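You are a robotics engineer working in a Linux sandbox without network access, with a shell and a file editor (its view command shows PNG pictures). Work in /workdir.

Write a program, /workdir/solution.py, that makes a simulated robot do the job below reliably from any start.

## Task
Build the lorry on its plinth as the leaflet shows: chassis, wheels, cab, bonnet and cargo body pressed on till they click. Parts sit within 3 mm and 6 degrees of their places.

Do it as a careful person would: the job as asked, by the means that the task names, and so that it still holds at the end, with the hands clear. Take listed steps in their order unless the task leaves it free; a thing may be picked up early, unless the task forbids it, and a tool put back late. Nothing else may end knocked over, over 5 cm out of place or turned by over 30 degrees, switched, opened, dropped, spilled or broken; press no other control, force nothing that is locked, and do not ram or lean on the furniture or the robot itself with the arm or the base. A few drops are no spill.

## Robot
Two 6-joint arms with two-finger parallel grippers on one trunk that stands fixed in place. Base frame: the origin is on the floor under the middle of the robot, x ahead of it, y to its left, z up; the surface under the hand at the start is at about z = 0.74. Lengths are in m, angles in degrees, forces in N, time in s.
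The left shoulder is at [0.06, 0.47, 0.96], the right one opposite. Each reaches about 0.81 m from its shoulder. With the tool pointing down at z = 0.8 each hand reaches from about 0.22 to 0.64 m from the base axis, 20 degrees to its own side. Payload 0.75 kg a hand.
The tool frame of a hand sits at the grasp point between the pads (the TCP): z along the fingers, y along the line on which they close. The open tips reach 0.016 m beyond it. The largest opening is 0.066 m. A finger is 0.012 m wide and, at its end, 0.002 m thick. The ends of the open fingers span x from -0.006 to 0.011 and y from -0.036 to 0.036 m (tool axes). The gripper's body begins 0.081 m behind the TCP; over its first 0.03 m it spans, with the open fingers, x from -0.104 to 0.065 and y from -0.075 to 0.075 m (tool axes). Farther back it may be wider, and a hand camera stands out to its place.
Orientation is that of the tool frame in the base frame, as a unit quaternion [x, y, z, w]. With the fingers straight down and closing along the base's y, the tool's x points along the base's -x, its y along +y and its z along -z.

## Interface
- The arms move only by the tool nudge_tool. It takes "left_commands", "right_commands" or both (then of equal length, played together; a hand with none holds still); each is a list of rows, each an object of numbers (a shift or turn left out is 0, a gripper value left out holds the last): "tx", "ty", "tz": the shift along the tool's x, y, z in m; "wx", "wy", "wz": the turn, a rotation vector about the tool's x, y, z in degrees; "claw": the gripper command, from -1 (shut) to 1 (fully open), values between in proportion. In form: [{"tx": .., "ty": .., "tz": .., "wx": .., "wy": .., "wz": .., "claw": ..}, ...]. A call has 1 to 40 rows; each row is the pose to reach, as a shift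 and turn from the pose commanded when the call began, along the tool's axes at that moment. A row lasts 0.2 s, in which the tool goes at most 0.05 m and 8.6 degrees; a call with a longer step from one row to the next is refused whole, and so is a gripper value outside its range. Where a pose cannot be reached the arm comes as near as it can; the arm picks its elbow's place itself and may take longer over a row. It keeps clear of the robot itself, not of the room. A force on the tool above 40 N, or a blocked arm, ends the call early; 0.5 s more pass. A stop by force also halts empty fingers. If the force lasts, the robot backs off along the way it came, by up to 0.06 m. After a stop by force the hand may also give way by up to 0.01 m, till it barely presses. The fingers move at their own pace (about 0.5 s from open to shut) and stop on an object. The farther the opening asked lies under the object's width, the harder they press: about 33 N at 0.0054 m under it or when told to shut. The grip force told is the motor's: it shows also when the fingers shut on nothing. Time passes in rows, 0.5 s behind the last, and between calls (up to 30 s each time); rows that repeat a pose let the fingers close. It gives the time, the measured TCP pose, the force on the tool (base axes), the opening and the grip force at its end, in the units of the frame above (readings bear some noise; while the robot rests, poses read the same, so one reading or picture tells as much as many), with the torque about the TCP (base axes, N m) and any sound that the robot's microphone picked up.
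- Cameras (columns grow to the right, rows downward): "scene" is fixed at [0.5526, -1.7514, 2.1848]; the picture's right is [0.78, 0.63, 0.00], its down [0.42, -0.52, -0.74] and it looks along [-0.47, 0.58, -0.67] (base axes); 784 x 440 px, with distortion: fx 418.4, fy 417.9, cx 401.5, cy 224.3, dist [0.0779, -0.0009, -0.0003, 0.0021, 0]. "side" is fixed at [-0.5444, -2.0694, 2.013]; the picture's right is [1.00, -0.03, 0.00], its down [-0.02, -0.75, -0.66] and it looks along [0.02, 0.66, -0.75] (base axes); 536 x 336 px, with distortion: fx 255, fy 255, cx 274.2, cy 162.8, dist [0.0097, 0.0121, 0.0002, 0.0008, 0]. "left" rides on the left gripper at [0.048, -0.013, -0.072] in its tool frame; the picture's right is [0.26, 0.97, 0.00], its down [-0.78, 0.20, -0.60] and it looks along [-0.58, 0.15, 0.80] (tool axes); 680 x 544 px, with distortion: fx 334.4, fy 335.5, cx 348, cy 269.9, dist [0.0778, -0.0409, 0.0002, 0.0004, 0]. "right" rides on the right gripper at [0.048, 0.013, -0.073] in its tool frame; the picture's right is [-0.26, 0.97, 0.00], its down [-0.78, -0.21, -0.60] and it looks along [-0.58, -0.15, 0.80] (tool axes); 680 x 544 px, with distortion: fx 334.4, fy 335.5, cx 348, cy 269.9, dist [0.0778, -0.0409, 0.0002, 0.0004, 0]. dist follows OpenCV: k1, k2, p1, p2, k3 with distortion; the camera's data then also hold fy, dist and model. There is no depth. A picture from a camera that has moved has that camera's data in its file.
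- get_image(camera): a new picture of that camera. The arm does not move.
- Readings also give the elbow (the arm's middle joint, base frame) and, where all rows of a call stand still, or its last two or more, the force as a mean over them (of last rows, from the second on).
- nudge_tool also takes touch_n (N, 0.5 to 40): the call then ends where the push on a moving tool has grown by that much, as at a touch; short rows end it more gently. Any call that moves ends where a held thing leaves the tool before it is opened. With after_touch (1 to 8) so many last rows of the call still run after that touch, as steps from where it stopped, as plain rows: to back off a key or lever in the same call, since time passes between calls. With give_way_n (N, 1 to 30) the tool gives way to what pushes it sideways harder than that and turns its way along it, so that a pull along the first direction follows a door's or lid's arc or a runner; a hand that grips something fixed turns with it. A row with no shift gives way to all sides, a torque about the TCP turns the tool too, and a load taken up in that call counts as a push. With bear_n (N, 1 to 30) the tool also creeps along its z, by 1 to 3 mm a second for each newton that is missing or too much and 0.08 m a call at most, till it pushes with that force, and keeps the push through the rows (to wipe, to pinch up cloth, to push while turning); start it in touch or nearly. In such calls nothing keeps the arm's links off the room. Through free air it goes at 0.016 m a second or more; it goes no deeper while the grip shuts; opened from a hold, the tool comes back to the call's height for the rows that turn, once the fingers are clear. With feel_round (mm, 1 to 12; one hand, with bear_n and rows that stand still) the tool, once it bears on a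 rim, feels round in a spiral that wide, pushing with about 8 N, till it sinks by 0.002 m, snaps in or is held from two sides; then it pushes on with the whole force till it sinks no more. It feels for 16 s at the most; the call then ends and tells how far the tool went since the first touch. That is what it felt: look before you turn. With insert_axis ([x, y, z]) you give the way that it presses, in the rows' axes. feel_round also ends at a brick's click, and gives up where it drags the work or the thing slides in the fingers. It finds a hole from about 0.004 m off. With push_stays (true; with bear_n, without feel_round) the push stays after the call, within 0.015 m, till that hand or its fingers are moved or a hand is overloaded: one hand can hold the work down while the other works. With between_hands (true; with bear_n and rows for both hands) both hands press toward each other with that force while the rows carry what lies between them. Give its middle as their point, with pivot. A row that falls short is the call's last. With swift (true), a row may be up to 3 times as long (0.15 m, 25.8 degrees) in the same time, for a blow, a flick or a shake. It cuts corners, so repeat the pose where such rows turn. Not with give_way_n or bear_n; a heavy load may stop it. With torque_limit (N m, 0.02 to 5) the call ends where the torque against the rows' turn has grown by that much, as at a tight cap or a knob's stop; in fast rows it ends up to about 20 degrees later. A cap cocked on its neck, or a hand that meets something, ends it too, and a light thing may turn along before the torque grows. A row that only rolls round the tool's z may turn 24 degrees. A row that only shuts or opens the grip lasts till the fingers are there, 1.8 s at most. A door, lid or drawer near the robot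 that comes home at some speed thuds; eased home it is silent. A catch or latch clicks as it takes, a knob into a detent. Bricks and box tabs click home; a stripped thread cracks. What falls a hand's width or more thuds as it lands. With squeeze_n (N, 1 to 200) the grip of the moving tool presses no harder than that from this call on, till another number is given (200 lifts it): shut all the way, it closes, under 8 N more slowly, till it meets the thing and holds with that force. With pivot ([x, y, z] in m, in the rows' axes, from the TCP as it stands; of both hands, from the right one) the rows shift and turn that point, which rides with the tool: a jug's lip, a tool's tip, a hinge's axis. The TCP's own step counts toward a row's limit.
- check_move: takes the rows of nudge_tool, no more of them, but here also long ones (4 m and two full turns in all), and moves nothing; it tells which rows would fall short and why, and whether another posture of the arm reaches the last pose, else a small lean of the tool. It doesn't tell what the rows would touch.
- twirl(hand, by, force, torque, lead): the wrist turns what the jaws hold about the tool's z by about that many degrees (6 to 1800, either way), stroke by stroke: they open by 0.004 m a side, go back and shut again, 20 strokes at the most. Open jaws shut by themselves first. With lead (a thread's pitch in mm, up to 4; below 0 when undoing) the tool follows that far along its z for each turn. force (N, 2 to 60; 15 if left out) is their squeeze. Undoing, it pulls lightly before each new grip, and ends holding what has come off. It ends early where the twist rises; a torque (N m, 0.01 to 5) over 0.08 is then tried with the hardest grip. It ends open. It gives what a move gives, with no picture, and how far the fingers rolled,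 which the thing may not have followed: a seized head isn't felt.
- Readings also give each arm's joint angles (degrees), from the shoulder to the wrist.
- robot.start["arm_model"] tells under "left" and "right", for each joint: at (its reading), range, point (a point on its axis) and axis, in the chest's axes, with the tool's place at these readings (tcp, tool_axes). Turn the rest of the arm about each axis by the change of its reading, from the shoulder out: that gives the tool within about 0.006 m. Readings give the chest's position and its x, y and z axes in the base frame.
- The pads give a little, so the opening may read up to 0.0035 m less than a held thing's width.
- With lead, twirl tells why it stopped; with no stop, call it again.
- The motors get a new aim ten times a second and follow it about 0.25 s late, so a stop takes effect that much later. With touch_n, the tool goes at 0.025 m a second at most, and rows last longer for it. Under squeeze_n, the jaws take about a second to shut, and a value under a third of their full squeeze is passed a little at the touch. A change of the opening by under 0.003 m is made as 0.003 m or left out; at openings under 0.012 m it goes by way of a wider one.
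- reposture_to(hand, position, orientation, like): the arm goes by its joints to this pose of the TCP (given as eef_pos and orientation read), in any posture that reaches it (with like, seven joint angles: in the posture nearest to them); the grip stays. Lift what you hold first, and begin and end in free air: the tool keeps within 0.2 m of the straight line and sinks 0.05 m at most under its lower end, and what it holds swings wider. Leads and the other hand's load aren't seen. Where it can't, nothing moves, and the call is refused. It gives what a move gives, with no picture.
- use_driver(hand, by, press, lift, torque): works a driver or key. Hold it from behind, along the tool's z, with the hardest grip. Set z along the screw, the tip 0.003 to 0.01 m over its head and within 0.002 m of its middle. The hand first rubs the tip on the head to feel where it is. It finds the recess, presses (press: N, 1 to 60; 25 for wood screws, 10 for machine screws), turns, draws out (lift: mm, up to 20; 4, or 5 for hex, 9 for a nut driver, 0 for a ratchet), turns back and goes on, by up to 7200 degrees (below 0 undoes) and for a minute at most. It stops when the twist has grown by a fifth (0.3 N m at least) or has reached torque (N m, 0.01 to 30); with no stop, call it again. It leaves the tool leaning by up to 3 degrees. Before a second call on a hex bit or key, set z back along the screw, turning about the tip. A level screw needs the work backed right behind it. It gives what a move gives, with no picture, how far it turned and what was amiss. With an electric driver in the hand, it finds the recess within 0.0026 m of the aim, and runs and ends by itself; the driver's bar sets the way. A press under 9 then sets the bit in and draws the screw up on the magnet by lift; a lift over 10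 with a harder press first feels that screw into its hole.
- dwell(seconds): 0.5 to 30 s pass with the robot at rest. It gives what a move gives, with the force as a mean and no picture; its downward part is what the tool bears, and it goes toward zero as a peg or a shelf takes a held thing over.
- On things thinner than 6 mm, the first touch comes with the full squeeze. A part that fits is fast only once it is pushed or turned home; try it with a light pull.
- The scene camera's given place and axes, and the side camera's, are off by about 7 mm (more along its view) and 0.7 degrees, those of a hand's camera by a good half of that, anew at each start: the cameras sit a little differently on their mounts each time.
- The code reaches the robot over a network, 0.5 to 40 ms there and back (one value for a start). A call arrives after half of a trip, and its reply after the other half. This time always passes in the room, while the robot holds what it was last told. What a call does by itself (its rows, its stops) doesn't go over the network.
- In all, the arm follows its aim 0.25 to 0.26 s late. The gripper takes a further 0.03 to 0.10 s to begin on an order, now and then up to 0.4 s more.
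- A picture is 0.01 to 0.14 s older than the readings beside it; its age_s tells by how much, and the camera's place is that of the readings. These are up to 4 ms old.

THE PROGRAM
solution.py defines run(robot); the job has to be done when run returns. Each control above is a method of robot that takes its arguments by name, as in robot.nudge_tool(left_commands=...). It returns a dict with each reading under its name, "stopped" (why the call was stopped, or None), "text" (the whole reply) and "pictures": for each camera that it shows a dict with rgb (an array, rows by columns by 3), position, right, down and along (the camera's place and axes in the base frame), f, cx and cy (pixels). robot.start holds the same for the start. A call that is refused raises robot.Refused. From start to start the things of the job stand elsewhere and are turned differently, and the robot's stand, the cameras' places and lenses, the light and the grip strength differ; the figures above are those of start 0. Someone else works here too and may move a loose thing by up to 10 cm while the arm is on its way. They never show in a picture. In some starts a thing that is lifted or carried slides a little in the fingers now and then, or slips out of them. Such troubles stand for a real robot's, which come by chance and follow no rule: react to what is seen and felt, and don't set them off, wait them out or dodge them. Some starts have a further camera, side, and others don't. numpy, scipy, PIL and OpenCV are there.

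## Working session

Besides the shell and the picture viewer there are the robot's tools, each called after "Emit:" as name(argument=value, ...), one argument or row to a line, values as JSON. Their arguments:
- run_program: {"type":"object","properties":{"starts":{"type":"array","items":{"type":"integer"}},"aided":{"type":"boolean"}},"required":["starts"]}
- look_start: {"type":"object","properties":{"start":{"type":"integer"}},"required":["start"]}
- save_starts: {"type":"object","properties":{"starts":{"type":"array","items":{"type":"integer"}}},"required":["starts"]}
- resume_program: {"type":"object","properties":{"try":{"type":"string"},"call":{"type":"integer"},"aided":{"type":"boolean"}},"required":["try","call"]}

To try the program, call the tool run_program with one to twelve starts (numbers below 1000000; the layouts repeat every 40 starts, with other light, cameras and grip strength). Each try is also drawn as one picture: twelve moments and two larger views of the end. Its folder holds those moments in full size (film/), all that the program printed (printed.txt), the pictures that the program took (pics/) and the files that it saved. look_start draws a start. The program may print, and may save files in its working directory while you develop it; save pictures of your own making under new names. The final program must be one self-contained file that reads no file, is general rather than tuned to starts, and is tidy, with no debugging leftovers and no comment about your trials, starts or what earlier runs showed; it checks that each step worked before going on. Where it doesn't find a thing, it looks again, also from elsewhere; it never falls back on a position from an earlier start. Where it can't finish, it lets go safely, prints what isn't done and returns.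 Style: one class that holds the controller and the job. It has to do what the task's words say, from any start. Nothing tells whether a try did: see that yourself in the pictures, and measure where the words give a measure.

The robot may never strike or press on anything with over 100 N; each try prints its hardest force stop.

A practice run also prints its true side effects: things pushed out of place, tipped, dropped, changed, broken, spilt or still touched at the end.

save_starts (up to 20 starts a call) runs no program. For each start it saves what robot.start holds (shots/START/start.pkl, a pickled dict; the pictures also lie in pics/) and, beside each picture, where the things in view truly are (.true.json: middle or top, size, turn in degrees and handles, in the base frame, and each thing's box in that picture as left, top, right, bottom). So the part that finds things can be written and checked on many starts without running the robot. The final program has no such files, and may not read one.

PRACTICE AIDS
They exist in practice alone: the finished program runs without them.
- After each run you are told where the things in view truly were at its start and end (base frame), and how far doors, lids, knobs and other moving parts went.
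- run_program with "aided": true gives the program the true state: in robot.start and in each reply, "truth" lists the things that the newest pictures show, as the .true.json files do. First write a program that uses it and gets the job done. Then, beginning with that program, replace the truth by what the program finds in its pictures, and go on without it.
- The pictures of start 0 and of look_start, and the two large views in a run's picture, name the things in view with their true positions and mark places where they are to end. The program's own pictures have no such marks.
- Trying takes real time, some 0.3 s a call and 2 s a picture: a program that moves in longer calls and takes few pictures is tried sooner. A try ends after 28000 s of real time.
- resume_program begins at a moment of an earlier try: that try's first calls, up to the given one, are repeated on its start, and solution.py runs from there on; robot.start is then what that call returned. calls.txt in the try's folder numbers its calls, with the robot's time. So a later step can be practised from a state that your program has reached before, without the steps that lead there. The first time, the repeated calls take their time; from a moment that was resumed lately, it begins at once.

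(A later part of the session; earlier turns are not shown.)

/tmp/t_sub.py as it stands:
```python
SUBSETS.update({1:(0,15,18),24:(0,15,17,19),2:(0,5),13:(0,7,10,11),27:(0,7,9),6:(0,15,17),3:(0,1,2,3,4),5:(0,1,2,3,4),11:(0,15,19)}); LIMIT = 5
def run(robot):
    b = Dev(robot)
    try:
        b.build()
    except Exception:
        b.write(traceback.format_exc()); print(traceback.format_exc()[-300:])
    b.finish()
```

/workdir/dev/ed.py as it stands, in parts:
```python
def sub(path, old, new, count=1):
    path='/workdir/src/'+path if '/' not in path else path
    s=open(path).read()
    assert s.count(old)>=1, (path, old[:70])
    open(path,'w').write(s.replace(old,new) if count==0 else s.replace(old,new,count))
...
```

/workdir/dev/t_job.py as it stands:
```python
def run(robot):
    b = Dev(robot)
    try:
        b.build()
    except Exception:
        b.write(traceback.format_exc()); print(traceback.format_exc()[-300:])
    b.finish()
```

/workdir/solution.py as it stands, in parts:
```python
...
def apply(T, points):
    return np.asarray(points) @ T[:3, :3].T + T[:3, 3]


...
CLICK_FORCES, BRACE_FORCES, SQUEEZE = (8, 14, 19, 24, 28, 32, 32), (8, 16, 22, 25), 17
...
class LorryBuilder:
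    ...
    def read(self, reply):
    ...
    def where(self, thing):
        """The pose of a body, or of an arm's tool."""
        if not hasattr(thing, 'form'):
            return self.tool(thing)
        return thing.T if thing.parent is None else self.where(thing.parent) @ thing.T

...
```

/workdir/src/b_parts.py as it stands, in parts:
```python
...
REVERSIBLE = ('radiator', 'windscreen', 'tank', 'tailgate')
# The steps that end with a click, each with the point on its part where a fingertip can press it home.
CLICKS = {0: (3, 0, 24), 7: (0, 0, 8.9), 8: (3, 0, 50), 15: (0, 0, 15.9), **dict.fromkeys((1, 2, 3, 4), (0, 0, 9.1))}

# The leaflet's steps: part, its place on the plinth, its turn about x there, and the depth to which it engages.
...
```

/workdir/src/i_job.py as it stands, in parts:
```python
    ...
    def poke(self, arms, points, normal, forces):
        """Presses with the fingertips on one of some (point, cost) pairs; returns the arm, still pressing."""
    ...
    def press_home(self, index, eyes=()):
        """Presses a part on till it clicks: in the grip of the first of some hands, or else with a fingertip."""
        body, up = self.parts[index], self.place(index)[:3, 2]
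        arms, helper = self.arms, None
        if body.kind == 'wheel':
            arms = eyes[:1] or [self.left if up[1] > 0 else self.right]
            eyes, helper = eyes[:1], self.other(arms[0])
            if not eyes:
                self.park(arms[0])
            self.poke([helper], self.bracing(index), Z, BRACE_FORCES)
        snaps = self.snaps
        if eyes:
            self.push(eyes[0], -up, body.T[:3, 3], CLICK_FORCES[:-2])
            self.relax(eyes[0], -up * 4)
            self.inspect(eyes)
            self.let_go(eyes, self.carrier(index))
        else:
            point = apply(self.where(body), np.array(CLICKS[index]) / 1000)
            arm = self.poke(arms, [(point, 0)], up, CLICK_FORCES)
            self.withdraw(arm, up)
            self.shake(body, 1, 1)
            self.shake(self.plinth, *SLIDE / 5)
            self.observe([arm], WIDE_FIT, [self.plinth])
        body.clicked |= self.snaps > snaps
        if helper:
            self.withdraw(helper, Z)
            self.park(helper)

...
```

```bash
cd /workdir; cat > /tmp/e6.py <<'EOF'
from ed import *
sub('b_parts.py','''# The steps that end with a click, each with the point on its part where a fingertip can press it home.
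CLICKS = {0: (3, 0, 24), 7: (0, 0, 8.9), 8: (3, 0, 50), 15: (0, 0, 15.9), **dict.fromkeys((1, 2, 3, 4), (0, 0, 9.1))}
''','''# The steps that end with a click, each with the places on its part's middle line (x, z) where it can be pressed home.
CLICKS = {0: ((3, 24), (30, 24)), 7: ((0, 8.9), (9, 8.9)), 8: ((3, 50),), 15: ((0, 15.9), (-18, 15.9)),
          **dict.fromkeys((1, 2, 3, 4), ((0, 9.1),))}
''')
sub('i_job.py','''            point = apply(self.where(body), np.array(CLICKS[index]) / 1000)
            arm = self.poke(arms, [(point, 0)], up, CLICK_FORCES)
''','''            points = [(apply(self.where(body), (x / 1000, 0, z / 1000)), 2 * k) for k, (x, z) in enumerate(CLICKS[index])]
            arm = self.poke(arms, points, up, CLICK_FORCES)
''')
EOF
dev/py /tmp/e6.py; pkill -f dry.py; (echo "SUBSETS.update({1:(0,7,8,12,13,14),11:(0,4,7,8,14),16:(0,7,8,13,14),3:(0,7,8,10),25:(0,7,8,13,14),36:(0,7,8,13,14)}); LIMIT = 5"; cat dev/t_job.py) > /tmp/t_sub.py; sh dev/mk.sh /tmp/t_sub.py; python3 -c "import ast;ast.parse(open('/workdir/solution.py').read())"
```

```text
(no output)
```

Emit:
run_program(
  starts=[1,11,16,3,25,36],
  aided=true,
)

```text
start 1: the program ran to its end; ended at 891 s after 512 calls; force stops 0; side effects: lorry bonnet on the floor; picture: runs/026_start1/film.png
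truly, at the start (base frame, m): slate plinth middle [0.463, 0.061, 0.768], turned -91.0 degrees; lorry engine middle [0.338, 0.317, 0.765], turned -90.0 degrees; lorry radiator middle [0.353, 0.383, 0.77], turned -137.0 degrees; lorry seat middle [0.51, 0.492, 0.77], turned 170.0 degrees; lorry seat middle [0.503, 0.368, 0.77], turned 77.0 degrees; steering column middle [0.52, 0.417, 0.767], turned 155.0 degrees; lorry windscreen middle [0.573, -0.262, 0.767], turned -91.0 degrees; cab roof middle [0.553, -0.14, 0.756], turned -91.0 degrees; lorry fuel tank middle [0.593, 0.442, 0.763], turned -168.0 degrees; oil drum middle [0.465, -0.118, 0.769], turned -91.0 degrees; oil drum middle [0.482, -0.3, 0.769], turned 74.0 degrees; tailgate middle [0.531, -0.261, 0.761], turned -91.0 degrees; lorry chassis middle [0.458, 0.217, 0.764], turned -90.0 degrees; lorry cab middle [0.578, 0.335, 0.787], turned -90.0 degrees; lorry bonnet middle [0.427, 0.351, 0.773], turned -90.0 degrees; cargo body middle [0.347, -0.139, 0.772], turned -91.0 degrees
truly, at the end (base frame, m): slate plinth middle [0.456, 0.061, 0.768], turned -91.0 degrees; lorry engine middle [0.338, 0.317, 0.765], turned -90.0 degrees; lorry radiator middle [0.353, 0.383, 0.77], turned -137.0 degrees; lorry seat middle [0.51, 0.492, 0.77], turned 170.0 degrees; lorry seat middle [0.503, 0.368, 0.77], turned 77.0 degrees; steering column middle [0.52, 0.417, 0.767], turned 155.0 degrees; lorry windscreen middle [0.4, 0.062, 0.851], turned -91.0 degrees; cab roof middle [0.425, 0.062, 0.878], turned -91.0 degrees; lorry fuel tank middle [0.593, 0.442, 0.763], turned -168.0 degrees; oil drum middle [0.465, -0.118, 0.769], turned -91.0 degrees; oil drum middle [0.482, -0.3, 0.769], turned 74.0 degrees;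 tailgate middle [0.531, -0.261, 0.761], turned -91.0 degrees; lorry chassis middle [0.454, 0.061, 0.79], turned -91.0 degrees; lorry cab middle [0.425, 0.062, 0.838], turned -91.0 degrees; lorry bonnet middle [0.117, 0.319, 0.025], turned -72.0 degrees; cargo body middle [0.347, -0.139, 0.772], turned -91.0 degrees
e "solution.py", line 2219, in attempt
    self.setback(setback)
    ~~~~~~~~~~~~^^^^^^^^^
  File "solution.py", line 2304, in setback
    if s.setbacks >= LIMIT: raise SystemError('too many setbacks')
                            ^^^^^^^^^^^^^^^^^^^^^^^^^^^^^^^^^^^^^^
SystemError: too many setbacks

start 11: the program ran to its end; ended at 1650 s after 866 calls; force stops 0; side effects: lorry tank is still touched; picture: runs/026_start11/film.png
truly, at the start (base frame, m): slate plinth middle [0.555, 0.055, 0.768], turned -92.0 degrees; lorry engine middle [0.438, 0.317, 0.765], turned -90.0 degrees; lorry radiator middle [0.457, 0.413, 0.77], turned 175.0 degrees; lorry seat middle [0.447, 0.517, 0.753], turned -100.0 degrees; lorry seat middle [0.589, 0.505, 0.762], turned 176.0 degrees; steering column middle [0.59, 0.288, 0.767], turned 18.0 degrees; lorry windscreen middle [0.7, -0.253, 0.767], turned -90.0 degrees; cab roof middle [0.666, -0.113, 0.756], turned -104.0 degrees; lorry fuel tank middle [0.682, 0.443, 0.763], turned -90.0 degrees; oil drum middle [0.59, -0.111, 0.769], turned -90.0 degrees; oil drum middle [0.554, -0.199, 0.769], turned 127.0 degrees; tailgate middle [0.658, -0.253, 0.761], turned -90.0 degrees; lorry chassis middle [0.558, 0.217, 0.764], turned -90.0 degrees; lorry cab middle [0.678, 0.335, 0.787], turned -90.0 degrees; lorry bonnet middle [0.527, 0.351, 0.773], turned -90.0 degrees; cargo body middle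 [0.43, -0.128, 0.772], turned 101.0 degrees
truly, at the end (base frame, m): slate plinth middle [0.43, 0.065, 0.768], turned -96.0 degrees; lorry engine middle [0.438, 0.317, 0.765], turned -90.0 degrees; lorry radiator middle [0.457, 0.413, 0.77], turned 175.0 degrees; lorry seat middle [0.447, 0.517, 0.753], turned -100.0 degrees; lorry seat middle [0.571, 0.494, 0.759], turned 167.0 degrees; steering column middle [0.59, 0.288, 0.767], turned 18.0 degrees; lorry windscreen middle [0.639, -0.254, 0.767], turned -90.0 degrees; cab roof middle [0.606, -0.114, 0.756], turned -104.0 degrees; lorry fuel tank middle [0.425, 0.063, 0.901], turned 82.0 degrees; oil drum middle [0.53, -0.112, 0.769], turned -90.0 degrees; oil drum middle [0.494, -0.199, 0.769], turned 127.0 degrees; tailgate middle [0.597, -0.254, 0.761], turned -90.0 degrees; lorry chassis middle [0.428, 0.066, 0.79], turned -97.0 degrees; lorry cab middle [0.641, 0.546, 0.779], turned 163.0 degrees; lorry bonnet middle [0.319, 0.078, 0.817], turned -96.0 degrees; cargo body middle [0.37, -0.128, 0.772], turned 100.0 degrees
e "solution.py", line 2219, in attempt
    self.setback(setback)
    ~~~~~~~~~~~~^^^^^^^^^
  File "solution.py", line 2304, in setback
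    if s.setbacks >= LIMIT: raise SystemError('too many setbacks')
                            ^^^^^^^^^^^^^^^^^^^^^^^^^^^^^^^^^^^^^^
SystemError: too many setbacks

start 16: the program ran to its end; ended at 1165 s after 658 calls; force stops 0; side effects: lorry bonnet on the floor; picture: runs/026_start16/film.png
truly, at the start (base frame, m): slate plinth middle [0.527, 0.055, 0.768], turned -90.0 degrees; lorry engine middle [0.388, 0.317, 0.765], turned -90.0 degrees; lorry radiator middle [0.401, 0.362, 0.77], turned 149.0 degrees; lorry seat middle [0.57, 0.522, 0.753], turned -92.0 degrees; lorry seat middle [0.475, 0.502, 0.767], turned -49.0 degrees; steering column middle [0.547, 0.353, 0.767], turned -84.0 degrees; lorry windscreen middle [0.647, -0.265, 0.767], turned -92.0 degrees; cab roof middle [0.583, -0.131, 0.756], turned 0.0 degrees; lorry fuel tank middle [0.632, 0.443, 0.763], turned -90.0 degrees; oil drum middle [0.387, -0.278, 0.769], turned 85.0 degrees; tailgate middle [0.605, -0.264, 0.761], turned -92.0 degrees; lorry chassis middle [0.508, 0.217, 0.764], turned -90.0 degrees; lorry cab middle [0.628, 0.335, 0.787], turned -90.0 degrees; lorry bonnet middle [0.477, 0.351, 0.773], turned -90.0 degrees; cargo body middle [0.434, -0.122, 0.772], turned -116.0 degrees; lorry wheel middle [0.392, 0.453, 0.774], turned 150.0 degrees
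truly, at the end (base frame, m): slate plinth middle [0.447, 0.067, 0.768], turned -90.0 degrees; lorry seat middle [0.57, 0.522, 0.753], turned -92.0 degrees; steering column middle [0.596, 0.352, 0.767], turned -86.0 degrees; lorry windscreen middle [0.647, -0.265, 0.767], turned -92.0 degrees; cab roof middle [0.415, 0.067, 0.877], turned -90.0 degrees; lorry fuel tank middle [0.632, 0.443, 0.763], turned -90.0 degrees; oil drum middle [0.387, -0.278, 0.769], turned 85.0 degrees; tailgate middle [0.605, -0.264, 0.761], turned -92.0 degrees; lorry chassis middle [0.445, 0.067, 0.79], turned -90.0 degrees; lorry cab middle [0.416, 0.067, 0.838], turned -90.0 degrees; cargo body middle [0.434, -0.122, 0.772], turned -116.0 degrees; lorry wheel middle [0.392, 0.453, 0.775], turned 112.0 degrees; lorry wheel middle [0.482, 0.453, 0.775], turned 112.0 degrees; lorry wheel middle [0.385, -0.367, 0.774], turned 148.0 degrees; lorry wheel middle [0.475, -0.37, 0.774], turned 148.0 degrees; lorry wheel middle [0.546, -0.322, 0.757], turned -6.0 degrees
e "solution.py", line 2219, in attempt
    self.setback(setback)
    ~~~~~~~~~~~~^^^^^^^^^
  File "solution.py", line 2304, in setback
    if s.setbacks >= LIMIT: raise SystemError('too many setbacks')
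                            ^^^^^^^^^^^^^^^^^^^^^^^^^^^^^^^^^^^^^^
SystemError: too many setbacks

start 3: the program ran to its end; ended at 762 s after 458 calls; force stops 1, the hardest at 40 N; side effects: none; picture: runs/026_start3/film.png
truly, at the start (base frame, m): slate plinth middle [0.362, 0.045, 0.768], turned -89.0 degrees; lorry engine middle [0.433, 0.502, 0.763], turned -167.0 degrees; lorry radiator middle [0.265, 0.483, 0.77], turned -7.0 degrees; lorry seat middle [0.443, 0.436, 0.77], turned 100.0 degrees; lorry seat middle [0.392, 0.429, 0.77], turned 152.0 degrees; steering column middle [0.391, 0.288, 0.767], turned 71.0 degrees; lorry windscreen middle [0.5, -0.253, 0.767], turned -90.0 degrees; cab roof middle [0.478, -0.131, 0.756], turned -90.0 degrees; lorry fuel tank middle [0.482, 0.443, 0.763], turned -90.0 degrees; oil drum middle [0.402, -0.144, 0.769], turned 48.0 degrees; oil drum middle [0.42, -0.303, 0.769], turned -130.0 degrees; tailgate middle [0.458, -0.253, 0.761], turned -90.0 degrees; lorry chassis middle [0.365, 0.188, 0.764], turned 91.0 degrees; lorry cab middle [0.478, 0.335, 0.787], turned -90.0 degrees; lorry bonnet middle [0.327, 0.351, 0.773], turned -90.0 degrees; cargo body middle [0.272, -0.108, 0.772], turned -91.0 degrees
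truly, at the end (base frame, m): slate plinth middle [0.398, 0.078, 0.768], turned -92.0 degrees; lorry engine middle [0.433, 0.502, 0.763], turned -167.0 degrees; lorry radiator middle [0.265, 0.483, 0.77], turned -7.0 degrees; lorry seat middle [0.378, 0.058, 0.829], turned -90.0 degrees; lorry seat middle [0.392, 0.429, 0.77], turned 152.0 degrees; steering column middle [0.391, 0.288, 0.767], turned 72.0 degrees; lorry windscreen middle [0.5, -0.253, 0.767], turned -90.0 degrees; cab roof middle [0.478, -0.131, 0.756], turned -90.0 degrees; lorry fuel tank middle [0.482, 0.443, 0.763], turned -90.0 degrees; oil drum middle [0.402, -0.144, 0.769], turned 48.0 degrees; oil drum middle [0.42, -0.303, 0.769], turned -130.0 degrees; tailgate middle [0.458, -0.253, 0.761], turned -90.0 degrees; lorry chassis middle [0.396, 0.078, 0.79], turned -92.0 degrees; lorry cab middle [0.367, 0.079, 0.838], turned -93.0 degrees; lorry bonnet middle [0.301, 0.082, 0.817], turned -92.0 degrees; cargo body middle [0.272, -0.108, 0.772], turned -91.0 degrees
e "solution.py", line 2219, in attempt
    self.setback(setback)
    ~~~~~~~~~~~~^^^^^^^^^
  File "solution.py", line 2304, in setback
    if s.setbacks >= LIMIT: raise SystemError('too many setbacks')
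                            ^^^^^^^^^^^^^^^^^^^^^^^^^^^^^^^^^^^^^^
SystemError: too many setbacks

start 25: the program ran to its end; ended at 951 s after 651 calls; force stops 0; side effects: none; picture: runs/026_start25/film.png
truly, at the start (base frame, m): slate plinth middle [0.45, 0.037, 0.768], turned -90.0 degrees; lorry engine middle [0.47, 0.509, 0.761], turned -85.0 degrees; lorry radiator middle [0.325, 0.523, 0.746], turned -4.0 degrees; lorry seat middle [0.404, 0.506, 0.766], turned -68.0 degrees; lorry seat middle [0.324, 0.413, 0.77], turned 6.0 degrees; steering column middle [0.511, 0.291, 0.767], turned 1.0 degrees; lorry windscreen middle [0.6, -0.253, 0.767], turned -90.0 degrees; cab roof middle [0.578, -0.131, 0.756], turned -90.0 degrees; lorry fuel tank middle [0.594, 0.44, 0.763], turned -23.0 degrees; oil drum middle [0.462, -0.118, 0.769], turned 1.0 degrees; oil drum middle [0.503, -0.247, 0.769], turned 119.0 degrees; tailgate middle [0.558, -0.253, 0.761], turned -90.0 degrees; lorry chassis middle [0.458, 0.217, 0.764], turned -90.0 degrees; lorry cab middle [0.578, 0.335, 0.787], turned -90.0 degrees; lorry bonnet middle [0.427, 0.351, 0.773], turned -90.0 degrees; cargo body middle [0.329, -0.135, 0.772], turned 95.0 degrees
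truly, at the end (base frame, m): slate plinth middle [0.45, 0.037, 0.768], turned -90.0 degrees; lorry engine middle [0.47, 0.509, 0.761], turned -85.0 degrees; steering column middle [0.511, 0.291, 0.767], turned 1.0 degrees; lorry windscreen middle [0.6, -0.253, 0.767], turned -90.0 degrees; cab roof middle [0.419, 0.037, 0.877], turned -90.0 degrees; lorry fuel tank middle [0.594, 0.44, 0.763], turned -23.0 degrees; oil drum middle [0.51, -0.172, 0.769], turned 0.0 degrees; oil drum middle [0.503, -0.247, 0.769], turned 119.0 degrees; tailgate middle [0.558, -0.253, 0.761], turned -90.0 degrees; lorry chassis middle [0.448, 0.037, 0.79], turned -90.0 degrees; lorry cab middle [0.419, 0.037, 0.838], turned -90.0 degrees; lorry bonnet middle [0.353, 0.037, 0.817], turned -90.0 degrees; cargo body middle [0.329, -0.135, 0.772], turned 95.0 degrees; lorry wheel middle [0.432, 0.453, 0.774], turned 149.0 degrees; lorry wheel middle [0.342, -0.363, 0.775], turned 175.0 degrees; lorry wheel middle [0.432, -0.363, 0.775], turned 176.0 degrees
e "solution.py", line 2219, in attempt
    self.setback(setback)
    ~~~~~~~~~~~~^^^^^^^^^
  File "solution.py", line 2304, in setback
    if s.setbacks >= LIMIT: raise SystemError('too many setbacks')
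                            ^^^^^^^^^^^^^^^^^^^^^^^^^^^^^^^^^^^^^^
SystemError: too many setbacks

start 36: the program ran to its end; ended at 1167 s after 678 calls; force stops 0; side effects: lorry bonnet on the floor; picture: runs/026_start36/film.png
truly, at the start (base frame, m): slate plinth middle [0.559, 0.043, 0.768], turned -84.0 degrees; lorry engine middle [0.438, 0.317, 0.765], turned -90.0 degrees; lorry radiator middle [0.432, 0.387, 0.77], turned -90.0 degrees; lorry seat middle [0.49, 0.503, 0.767], turned 55.0 degrees; lorry seat middle [0.605, 0.349, 0.77], turned 62.0 degrees; steering column middle [0.541, 0.489, 0.767], turned 9.0 degrees; lorry windscreen middle [0.7, -0.253, 0.767], turned -90.0 degrees; cab roof middle [0.678, -0.131, 0.756], turned -90.0 degrees; lorry fuel tank middle [0.682, 0.443, 0.763], turned -90.0 degrees; oil drum middle [0.598, -0.085, 0.769], turned -93.0 degrees; oil drum middle [0.681, -0.361, 0.769], turned -70.0 degrees; tailgate middle [0.658, -0.253, 0.761], turned -90.0 degrees; lorry chassis middle [0.558, 0.217, 0.764], turned -90.0 degrees; lorry cab middle [0.678, 0.335, 0.787], turned -90.0 degrees; lorry bonnet middle [0.527, 0.351, 0.773], turned -90.0 degrees; cargo body middle [0.472, -0.133, 0.772], turned -90.0 degrees
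truly, at the end (base frame, m): slate plinth middle [0.494, 0.059, 0.768], turned -88.0 degrees; lorry radiator middle [0.432, 0.387, 0.77], turned -90.0 degrees; lorry seat middle [0.49, 0.503, 0.767], turned 55.0 degrees; lorry seat middle [0.605, 0.349, 0.77], turned 62.0 degrees; lorry windscreen middle [0.619, -0.255, 0.767], turned -90.0 degrees; cab roof middle [0.462, 0.058, 0.877], turned -88.0 degrees; lorry fuel tank middle [0.682, 0.443, 0.763], turned -90.0 degrees; oil drum middle [0.518, -0.086, 0.769], turned -93.0 degrees; oil drum middle [0.599, -0.362, 0.769], turned -71.0 degrees; tailgate middle [0.577, -0.254, 0.761], turned -90.0 degrees; lorry chassis middle [0.492, 0.059, 0.79], turned -88.0 degrees; lorry cab middle [0.463, 0.058, 0.838], turned -88.0 degrees; lorry bonnet middle [0.481, 0.001, 0.025], turned 104.0 degrees; cargo body middle [0.391, -0.133, 0.772], turned -90.0 degrees; lorry wheel middle [0.442, 0.453, 0.774], turned 149.0 degrees; lorry wheel middle [0.532, 0.453, 0.774], turned 149.0 degrees
e "solution.py", line 2219, in attempt
    self.setback(setback)
    ~~~~~~~~~~~~^^^^^^^^^
  File "solution.py", line 2304, in setback
    if s.setbacks >= LIMIT: raise SystemError('too many setbacks')
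                            ^^^^^^^^^^^^^^^^^^^^^^^^^^^^^^^^^^^^^^
SystemError: too many setbacks
```

```bash
cd /workdir; for s in 1 3 25 16 36 11; do echo "== $s"; grep -E "SETBACK|tow|found|result|plan " runs/026_start$s/log.txt | grep -v "judge" | cut -c1-150; done
```

```text
== 1
   98 0 chassis: plan left 0.6 regrasp False hands 0 [-2.   0.  30.4] [  0.  172.5   0. ]
  184 0 chassis: result [0.5 0.2 0.6] score 0.64 click True 
  184 7 cab: plan left 0.5 regrasp False hands 0 [-0.   5.1 46.4] [ 123.4 -123.4    8.1]
  256 7 cab: result [0.1 0.6 0.1] score 0.68 click True 
  256 8 bonnet: plan left 0.4 regrasp False hands 0 [ 7.6  0.  47. ] [  0. 180.   0.]
  357 8 bonnet: result [0.1 0.  0.5] score 0.64 click True 
  357 12 windscreen: plan right 1.2 regrasp False hands 0 [ 0.  -9.1 37.6] [-110.4 -110.4  -29.6]
  433 12 windscreen: result [0.1 0.1 0.9] score 0.50 click False 
  471 13 roof: plan right 5.8 regrasp False hands 0 [  0.  -27.9  16.2] [-114.9 -114.9  -22.9]
  553 13 roof: result [ 0.2 -0.5  0.4] score 0.71 click False 
  553 14 tank: tow by bonnet left 0.2 [-78.4  11.6  -0. ] [ 0.  -0.   0.2]
  605 14 tank: towed [-12.    2.1   0. ] [-0.   0.  -0.6]
  636 14 tank: found [ 71.7 -11.   -0. ] [ 0.  -0.  -0.1]
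  636 14 tank: tow by bonnet left 0.2 [-71.7  10.9   0. ] [-0.   0.   0.1]
  661 14 tank: SETBACK RuntimeError('the bonnet is not where it was') 
    at attempt><lambda>>fit>tow>clasp>fail
  694 14 tank: tow by bonnet left 0.2 [-71.9  11.1   0.1] [-0.   0.   0.1]
  718 14 tank: SETBACK RuntimeError('the bonnet is not where it was') 
    at attempt><lambda>>fit>tow>clasp>fail
  752 14 tank: tow by bonnet left 0.2 [-71.9  11.    0.1] [-0.   0.   0.1]
  776 14 tank: SETBACK RuntimeError('the bonnet is not where it was') 
    at attempt><lambda>>fit>tow>clasp>fail
  809 14 tank: tow by bonnet left 0.2 [-71.9  11.    0.1] [-0.   0.   0.1]
  834 14 tank: SETBACK RuntimeError('the bonnet is not where it was') 
    at attempt><lambda>>fit>tow>clasp>fail
  867 14 tank: tow by bonnet left 0.2 [-71.9  11.    0.1] [-0.   0.   0.1]
  891 14 tank: SETBACK RuntimeError('the bonnet is not where it was') 
    at attempt><lambda>>fit>tow>clasp>fail
    return self.tow(self.plinth, station)
  File "solution.py", line 1805, in tow
== 3
  100 0 chassis: plan left 0.3 regrasp False hands 0 [-9.1 -0.  29.4] [179.6   0.   11.8]
  191 0 chassis: result [0.3 0.5 0.3] score 0.65 click True 
  191 7 cab: plan left 0.2 regrasp False hands 0 [ 0.  -3.6 47. ] [127.3 127.3   0. ]
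  274 7 cab: result [0.6 0.3 0.5] score 0.63 click True 
  274 8 bonnet: plan left 0.5 regrasp False hands 0 [ 9.1  0.  46.4] [  -0.  -172.5   -0. ]
  287 8 bonnet: SETBACK RuntimeError('the bonnet is not where it was') 
  350 8 bonnet: plan left 0.9 regrasp False hands 0 [ 2.  -0.  47.4] [-179.6   -0.    11.8]
  448 8 bonnet: result [0.3 0.5 0.5] score 0.62 click True 
  478 10 seat: tow by bonnet left 0.3 [32.1 27.8  0.1] [ 0.  -0.  -1.9]
  516 10 seat: towed [ 5.3  8.7 -0.1] [-0.   0.  -0.1]
  539 10 seat: found [ 3.2  5.9 -0.2] [-0.   0.  -1.6]
  539 10 seat: plan left 8.3 regrasp True hands 0 [ 2.4 -0.  49.4] [179.6   0.   11.8]
  586 10 seat: plan left 4.5 regrasp False hands 0 [-5.5 -0.  44.9] [166.3   0.   68.9]
  648 10 seat: SETBACK RuntimeError('stopped in row 2 (left hand): the force on the tool passed its limit at 40 N (the readings are from after the sto
  669 10 seat: plan left inf regrasp False hands 0 [11.1  0.  50. ] [  0. 180.   0.]
  669 10 seat: SETBACK RuntimeError('no way to grasp the seat') 
  703 10 seat: plan left inf regrasp False hands 0 [11.1  0.  50. ] [  0. 180.   0.]
  703 10 seat: SETBACK RuntimeError('no way to grasp the seat') 
  762 10 seat: plan left inf regrasp False hands 0 [11.1  0.  50. ] [  0. 180.   0.]
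  762 10 seat: SETBACK RuntimeError('no way to grasp the seat') 
== 25
   98 0 chassis: plan left 0.7 regrasp False hands 0 [-3.6  0.  30.5] [  0. 165.   0.]
  186 0 chassis: result [0.4 0.7 0.1] score 0.64 click True 
  186 7 cab: plan left 0.6 regrasp False hands 0 [ 0.  -0.4 47.5] [119.3 119.3 -15.7]
  265 7 cab: result [0.2 0.6 0.4] score 0.63 click True 
  265 8 bonnet: plan left 0.4 regrasp False hands 0 [ 7.6  0.  47. ] [  0. 180.   0.]
  378 8 bonnet: result [0.3 0.5 0.2] score 0.65 click True 
  415 13 roof: plan right 6.0 regrasp False hands 0 [  0.  -26.6  17.2] [-119.3 -119.3  -15.7]
  523 13 roof: result [ 1.  -1.9  6.9] score 0.78 click False 
  523 13 roof: SETBACK RuntimeError('the roof is not seated') 
  534 13 roof: plan left 2.2 regrasp False hands 0 [ 0.  -2.  18.9] [123.4 123.4  -8.1]
  640 13 roof: result [ 1.1 -1.9  6.8] score 0.80 click False 
  640 13 roof: SETBACK RuntimeError('the roof is not seated') 
  650 13 roof: plan left 2.2 regrasp False hands 0 [-0.   5.1 17.9] [ 123.4 -123.4    8.1]
  744 13 roof: result [ 1.  -1.9  6.8] score 0.80 click False 
  744 13 roof: SETBACK RuntimeError('the roof is not seated') 
  755 13 roof: plan left 2.9 regrasp False hands 0 [ 0.  -2.  18.9] [123.4 123.4  -8.1]
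  849 13 roof: result [ 1.  -1.9  6.8] score 0.80 click False 
  849 13 roof: SETBACK RuntimeError('the roof is not seated') 
  860 13 roof: plan left 3.0 regrasp False hands 0 [-0.   5.1 17.9] [ 123.4 -123.4    8.1]
  951 13 roof: result [ 1.1 -1.9  6.8] score 0.80 click False 
  951 13 roof: SETBACK RuntimeError('the roof is not seated') 
== 16
   95 0 chassis: plan left 1.1 regrasp False hands 0 [-11.9  -0.   27.7] [176.5   0.   35.1]
  192 0 chassis: result [0.4 0.6 0.3] score 0.63 click True 
  192 7 cab: plan left 1.4 regrasp False hands 0 [-0.   7.9 44.7] [ 114.9 -114.9   22.9]
  228 7 cab: SETBACK RuntimeError('stopped in row 6 (left hand): the held thing left the tool; the commanded pose is now the measured one') 
  306 7 cab: plan left 1.4 regrasp False hands 0 [ 0.   1.3 47.5] [114.9 114.9 -22.9]
  381 7 cab: result [0.1 0.6 0.4] score 0.60 click True 
  381 8 bonnet: plan left 0.6 regrasp False hands 0 [ 6.   0.  47.4] [  0.  172.5   0. ]
  480 8 bonnet: result [0.1 0.2 0.2] score 0.62 click True 
  518 13 roof: tow by bonnet left 0.4 [-143.3   18.7   -0. ] [-0.   0.  -0.5]
  570 13 roof: towed [-4.4  0.8  0. ] [ 0.  -0.  -0.2]
  596 13 roof: found [63.5 -5.5 -0. ] [-0.  -0.   0.1]
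  596 13 roof: plan right 12.9 regrasp False hands 1 [  0.  -18.7  19. ] [114.9 114.9 -22.9]
  814 13 roof: SETBACK RuntimeError('no way to press') 
  876 13 roof: result [ 0.9 -1.4  6. ] score 0.57 click False 
  876 13 roof: SETBACK RuntimeError('the roof is not seated') 
  888 13 roof: plan left 1.7 regrasp False hands 0 [ 0.  -3.6 18.5] [127.3 127.3   0. ]
 1008 13 roof: result [ 0.9 -1.7  6.2] score 0.58 click False 
 1008 13 roof: SETBACK RuntimeError('the roof is not seated') 
 1020 13 roof: plan left 1.8 regrasp False hands 0 [-0.   3.6 18.5] [ 127.3 -127.3    0. ]
 1165 13 roof: result [ 0.9 -1.7  6.2] score 0.58 click False 
 1165 13 roof: SETBACK RuntimeError('the roof is not seated') 
== 36
  202 0 chassis: plan left 2.1 regrasp False hands 0 [-13.1  -0.   26.6] [173.9   0.   46.6]
  274 0 chassis: result [0.8 0.4 0.7] score 0.66 click True 
  274 7 cab: plan left 2.6 regrasp False hands 0 [-3.3 44.5 41.5] [  0.  157.5   0. ]
  388 7 cab: result [0.1 2.  0.5] score 0.47 click True 
  388 8 bonnet: plan left 1.1 regrasp False hands 0 [ 4.4  0.  47.5] [  0. 165.   0.]
  400 8 bonnet: SETBACK RuntimeError('the bonnet is not where it was') 
  473 8 bonnet: plan left 1.1 regrasp False hands 0 [-2.6 -0.  45.7] [178.5   0.   23.5]
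  569 8 bonnet: result [0.5 0.7 0.3] score 0.63 click True 
  610 13 roof: tow by bonnet left 1.2 [-137.1   44.    -0.2] [ 0.1 -0.  -5.7]
  656 13 roof: towed [-4.2  3.7  0.2] [-0.1  0.   0.1]
  685 13 roof: found [ 75.7 -13.5   0. ] [-0.   0.   2.6]
  685 13 roof: plan right 7.7 regrasp False hands 0 [  0.  -29.1  15.1] [-110.4 -110.4  -29.6]
  852 13 roof: SETBACK RuntimeError('no way to press') 
  914 13 roof: result [ 1.  -1.1  7.2] score 0.60 click False 
  914 13 roof: SETBACK RuntimeError('the roof is not seated') 
  927 13 roof: plan left 2.3 regrasp False hands 0 [-0.   5.1 17.9] [ 123.4 -123.4    8.1]
 1022 13 roof: result [ 1.  -1.3  7.2] score 0.63 click False 
 1022 13 roof: SETBACK RuntimeError('the roof is not seated') 
 1034 13 roof: plan left 2.4 regrasp False hands 0 [ 0.  -2.  18.9] [123.4 123.4  -8.1]
 1167 13 roof: result [ 1.1 -1.4  7.3] score 0.63 click False 
 1167 13 roof: SETBACK RuntimeError('the roof is not seated') 
== 11
  201 0 chassis: plan left 1.3 regrasp False hands 0 [-11.9  -0.   27.7] [176.5   0.   35.1]
  261 0 chassis: result [0.6 0.2 0.7] score 0.64 click True 
  261 4 wheel: tow by chassis left 1.4 [-75.8 -33.1  -0.2] [ 0.  -0.   2.1]
  301 4 wheel: towed [-12.8  -2.9   0.2] [-0.   0.  -0.6]
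  320 4 wheel: found [ 1.3 -2.8  0.1] [-0.   0.  -0.3]
  320 4 wheel: plan right 1.3 regrasp False hands 0 [10.7 -0.   6.6] [-142.8   -0.   109.6]
  436 4 wheel: result [0.2 0.3 1. ] score 0.60 click True 
  436 7 cab: plan left 2.3 regrasp False hands 0 [-3.3 44.5 41.5] [  0.  157.5   0. ]
  549 7 cab: result [0.6 1.  0.8] score 0.67 click True 
  549 8 bonnet: plan left 0.5 regrasp False hands 0 [ 6.   0.  47.4] [  0.  172.5   0. ]
  561 8 bonnet: SETBACK RuntimeError('the bonnet is not where it was') 
  712 8 bonnet: SETBACK RuntimeError('the bonnet is nowhere to be seen') 
  818 8 bonnet: plan left 1.0 regrasp False hands 0 [-2.6 -0.  45.7] [178.5   0.   23.5]
  859 8 bonnet: SETBACK RuntimeError('the plinth is not where it was') 
  954 8 bonnet: plan left 0.8 regrasp False hands 0 [ 1.1  0.  47.2] [  0. 150.   0.]
 1283 8 bonnet: result [0.2 0.3 0.7] score 0.61 click True 
 1316 14 tank: tow by bonnet left 0.9 [-61.2  56.3   0. ] [ 0.  -0.   0.4]
 1354 14 tank: towed [-9.3 -4.9 -0. ] [-0. -0. -2.]
 1414 14 tank: found [ -3.4 -12.8   0. ] [-0. -0. -6.]
 1414 14 tank: plan left 6.9 regrasp True hands 0 [-1.3  0.  33.5] [  0.  157.5   0. ]
 1467 14 tank: plan left 2.6 regrasp False hands 0 [-8.1 -0.  32.4] [179.6   0.   11.8]
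 1507 14 tank: SETBACK RuntimeError('the plinth is not where it was') 
 1612 14 tank: plan left 2.6 regrasp False hands 0 [ 8.1  0.  32.4] [  -0.  -172.5   -0. ]
 1650 14 tank: SETBACK RuntimeError('the plinth is not where it was') 
```

```bash
cd /workdir; for s in 1 16 3 11; do echo "== $s"; grep -n "towed" -B9 runs/026_start$s/log.txt | tail -10 | cut -c1-210; done; echo; grep -n "towed" -B7 runs/026_start11/log.txt | head -8 | cut -c1-200
```

```text
== 1
237-  #423 nudge_ l n3 [ 0.2  0.1 -0.2] F[ 0.1 -0.3  0.1] w65.5 g0 
238-  look [86] tool [-0.2  0.4  0.1] plinth [ 0. -0.  0.] left:0.60/101 righ:0.59/45 plin:0.58/1304 carg:0.48/146
239-  #426 nudge_ l n2 [0. 0. 0.] F[-1.2  0.8 -0.5] w45.5 g33 
240-  #427 nudge_ l n3 [-3.4 -2.3  5. ] F[ 1.9 -2.6  2.1] w45.5 g33 
241-  #428 nudge_ l n3 [-15.3   6.1   1. ] F[10.5 -2.8  5.7] w45.5 g33 
242-  #429 nudge_ l n20 [-86.9  -6.8 -11.9] F[ 0.  -2.3 -1.4] w45.5 g33 heard: pop
243-  #430 nudge_ l n3 [23.9 -6.4 -1.9] F[-4.4 -0.7  0.1] w45.5 g33 
244-  #432 nudge_ l n2 [0. 0. 0.] F[ 1.3 -2.  -0.4] w52.6 g0 heard: thud, thud
245-  #433 nudge_ l n6 [  3.7   1.  -46.9] F[ 0.2 -0.7 -1. ] w52.6 g0 
246:  605 14 tank: towed [-12.    2.1   0. ] [-0.   0.  -0.6]
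== 16
218-  #335 nudge_ l n3 [ 0.   0.  -0.2] F[ 0.8 -2.5 -0.5] w65.8 g0 
219-  look [71] tool [-0.2 -0.1  0.1] plinth [ 0. -0. -0.] left:0.53/109 righ:0.26/127 plin:0.60/1433 carg:0.45/207
220-  #338 nudge_ l n2 [0. 0. 0.] F[ 1.5 -1.5  0.7] w45.5 g33 
221-  #339 nudge_ l n3 [-3.4 -2.2  5.8] F[ 2.9 -2.3  3.8] w45.5 g33 
222-  #340 nudge_ l n3 [-16.3   7.    1.7] F[10.4 -1.1  4.2] w45.5 g33 
223-  #341 nudge_ l n33 [-150.6  -26.5  -15. ] F[-0.7  0.6  0.1] w45.5 g33 heard: pop
224-  #342 nudge_ l n3 [24.3 -4.4 -2.7] F[ 0.1 -0.3 -0.5] w45.5 g33 
225-  #344 nudge_ l n2 [0. 0. 0.] F[ 0.1 -1.1  0. ] w58.5 g0 heard: thud
226-  #345 nudge_ l n6 [ -0.1   1.2 -47.1] F[ 0.9 -0.8  0. ] w58.5 g0 
227:  570 13 roof: towed [-4.4  0.8  0. ] [ 0.  -0.  -0.2]
== 3
193-  #317 nudge_ l n4 [-0.9  1.1 19.8] F[0.1 0.8 0.2] w65.6 g0 head pan, tilt: [16.7, 62.7]
194-  look [69] tool [ 0.1 -0.  -0.1] plinth [-0.1 -0.   0. ] left:0.48/180 righ:0.33/65 plin:0.65/1959 carg:0.47/158
195-  #320 nudge_ l n2 [0. 0. 0.] F[ 0.2  0.8 -0.2] w45.6 g33 head pan, tilt: [16.7, 62.7]
196-  #321 nudge_ l n3 [2.3 3.5 4.9] F[ 0.6 -1.4  6.1] w45.6 g33 head pan, tilt: [16.7, 62.7]
197-  #322 nudge_ l n3 [-15.2   9.    4. ] F[-8.2 -7.   3.9] w45.6 g33 head pan, tilt: [16.7, 62.7]
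198-  #323 nudge_ l n13 [-42.5  37.    7.9] F[-9.2 -4.2  0. ] w45.6 g33 head pan, tilt: [16.7, 62.7]
199-  #324 nudge_ l n3 [ 22.9 -16.4  -6.5] F[5.4 2.9 0. ] w45.6 g33 head pan, tilt: [16.7, 62.7]
200-  #326 nudge_ l n2 [0. 0. 0.] F[-0.2 -0.4 -0.4] w58.6 g0 head pan, tilt: [16.7, 62.7]
201-  #327 nudge_ l n6 [  1.5  -4.2 -46.8] F[-0.5  0.3 -0.8] w58.6 g0 head pan, tilt: [16.7, 62.7]
202:  516 10 seat: towed [ 5.3  8.7 -0.1] [-0.   0.  -0.1]
== 11
524-  #718 nudge_ l n4 [ 0.7 -1.  19.6] F[-3.4  3.6 -1.1] w65.9 g0 
525-  look [138] tool [ 0.2 -0.  -0.2] plinth [ 0. -0. -0.] plin:0.35/1260 chas:0.35/1260 cab:0.05/547 carg:0.46/288
526-  #721 nudge_ l n2 [0. 0. 0.] F[ 0.7 -1.9  4.3] w45.8 g33 
527-  #722 nudge_ l n3 [-0.7 -2.3  5.4] F[ 3.3 -2.2  6. ] w45.8 g33 
528-  #723 nudge_ l n3 [-6.1 -1.2  4.8] F[ 3.9 -3.6  4.2] w45.8 g33 
529-  #724 nudge_ l n21 [-66.7 -57.6  12.8] F[  5.7 -10.5   0.9] w46.2 g33 heard: pop
530-  #725 nudge_ l n3 [10.5  4.6 -8.2] F[-3.8 -0.9  0.7] w46.2 g33 
531-  #727 nudge_ l n2 [0. 0. 0.] F[ 0.3 -0.2 -0.3] w59.0 g0 
532-  #728 nudge_ l n6 [ -1.6   3.3 -46.9] F[-0.3  1.4 -0.4] w59.0 g0 
533: 1354 14 tank: towed [-9.3 -4.9 -0. ] [-0. -0. -2.]

118-  #151 nudge_ l n3 [7.7 2.5 6. ] F[ 2.3 -2.5  3.8] w39.3 g33 
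119-  #152 nudge_ l n3 [ 18.  -19.4  -5. ] F[8.  4.7 2.4] w39.3 g33 
120-  #153 nudge_ l n21 [ 80.8 -44.7 -37.2] F[11.6  7.3  3.3] w39.3 g32 
121-  #154 nudge_ l n4 [-31.4  27.1   9. ] F[-6.5 -2.9  3.5] w39.1 g32 
122-  #155 nudge_ l n2 [11.3 -5.   0. ] F[-0.6 -0.8  3.2] w39.1 g33 
123-  #156 nudge_ l n2 [0. 0. 0.] F[ 1.  -2.   0.2] w52.1 g0 
124-  #157 nudge_ l n6 [ -0.4  -3.  -47.6] F[ 1.5 -2.3 -0.3] w52.1 g0 
125:  301 4 wheel: towed [-12.8  -2.9   0.2] [-0.   0.  -0.6]
```

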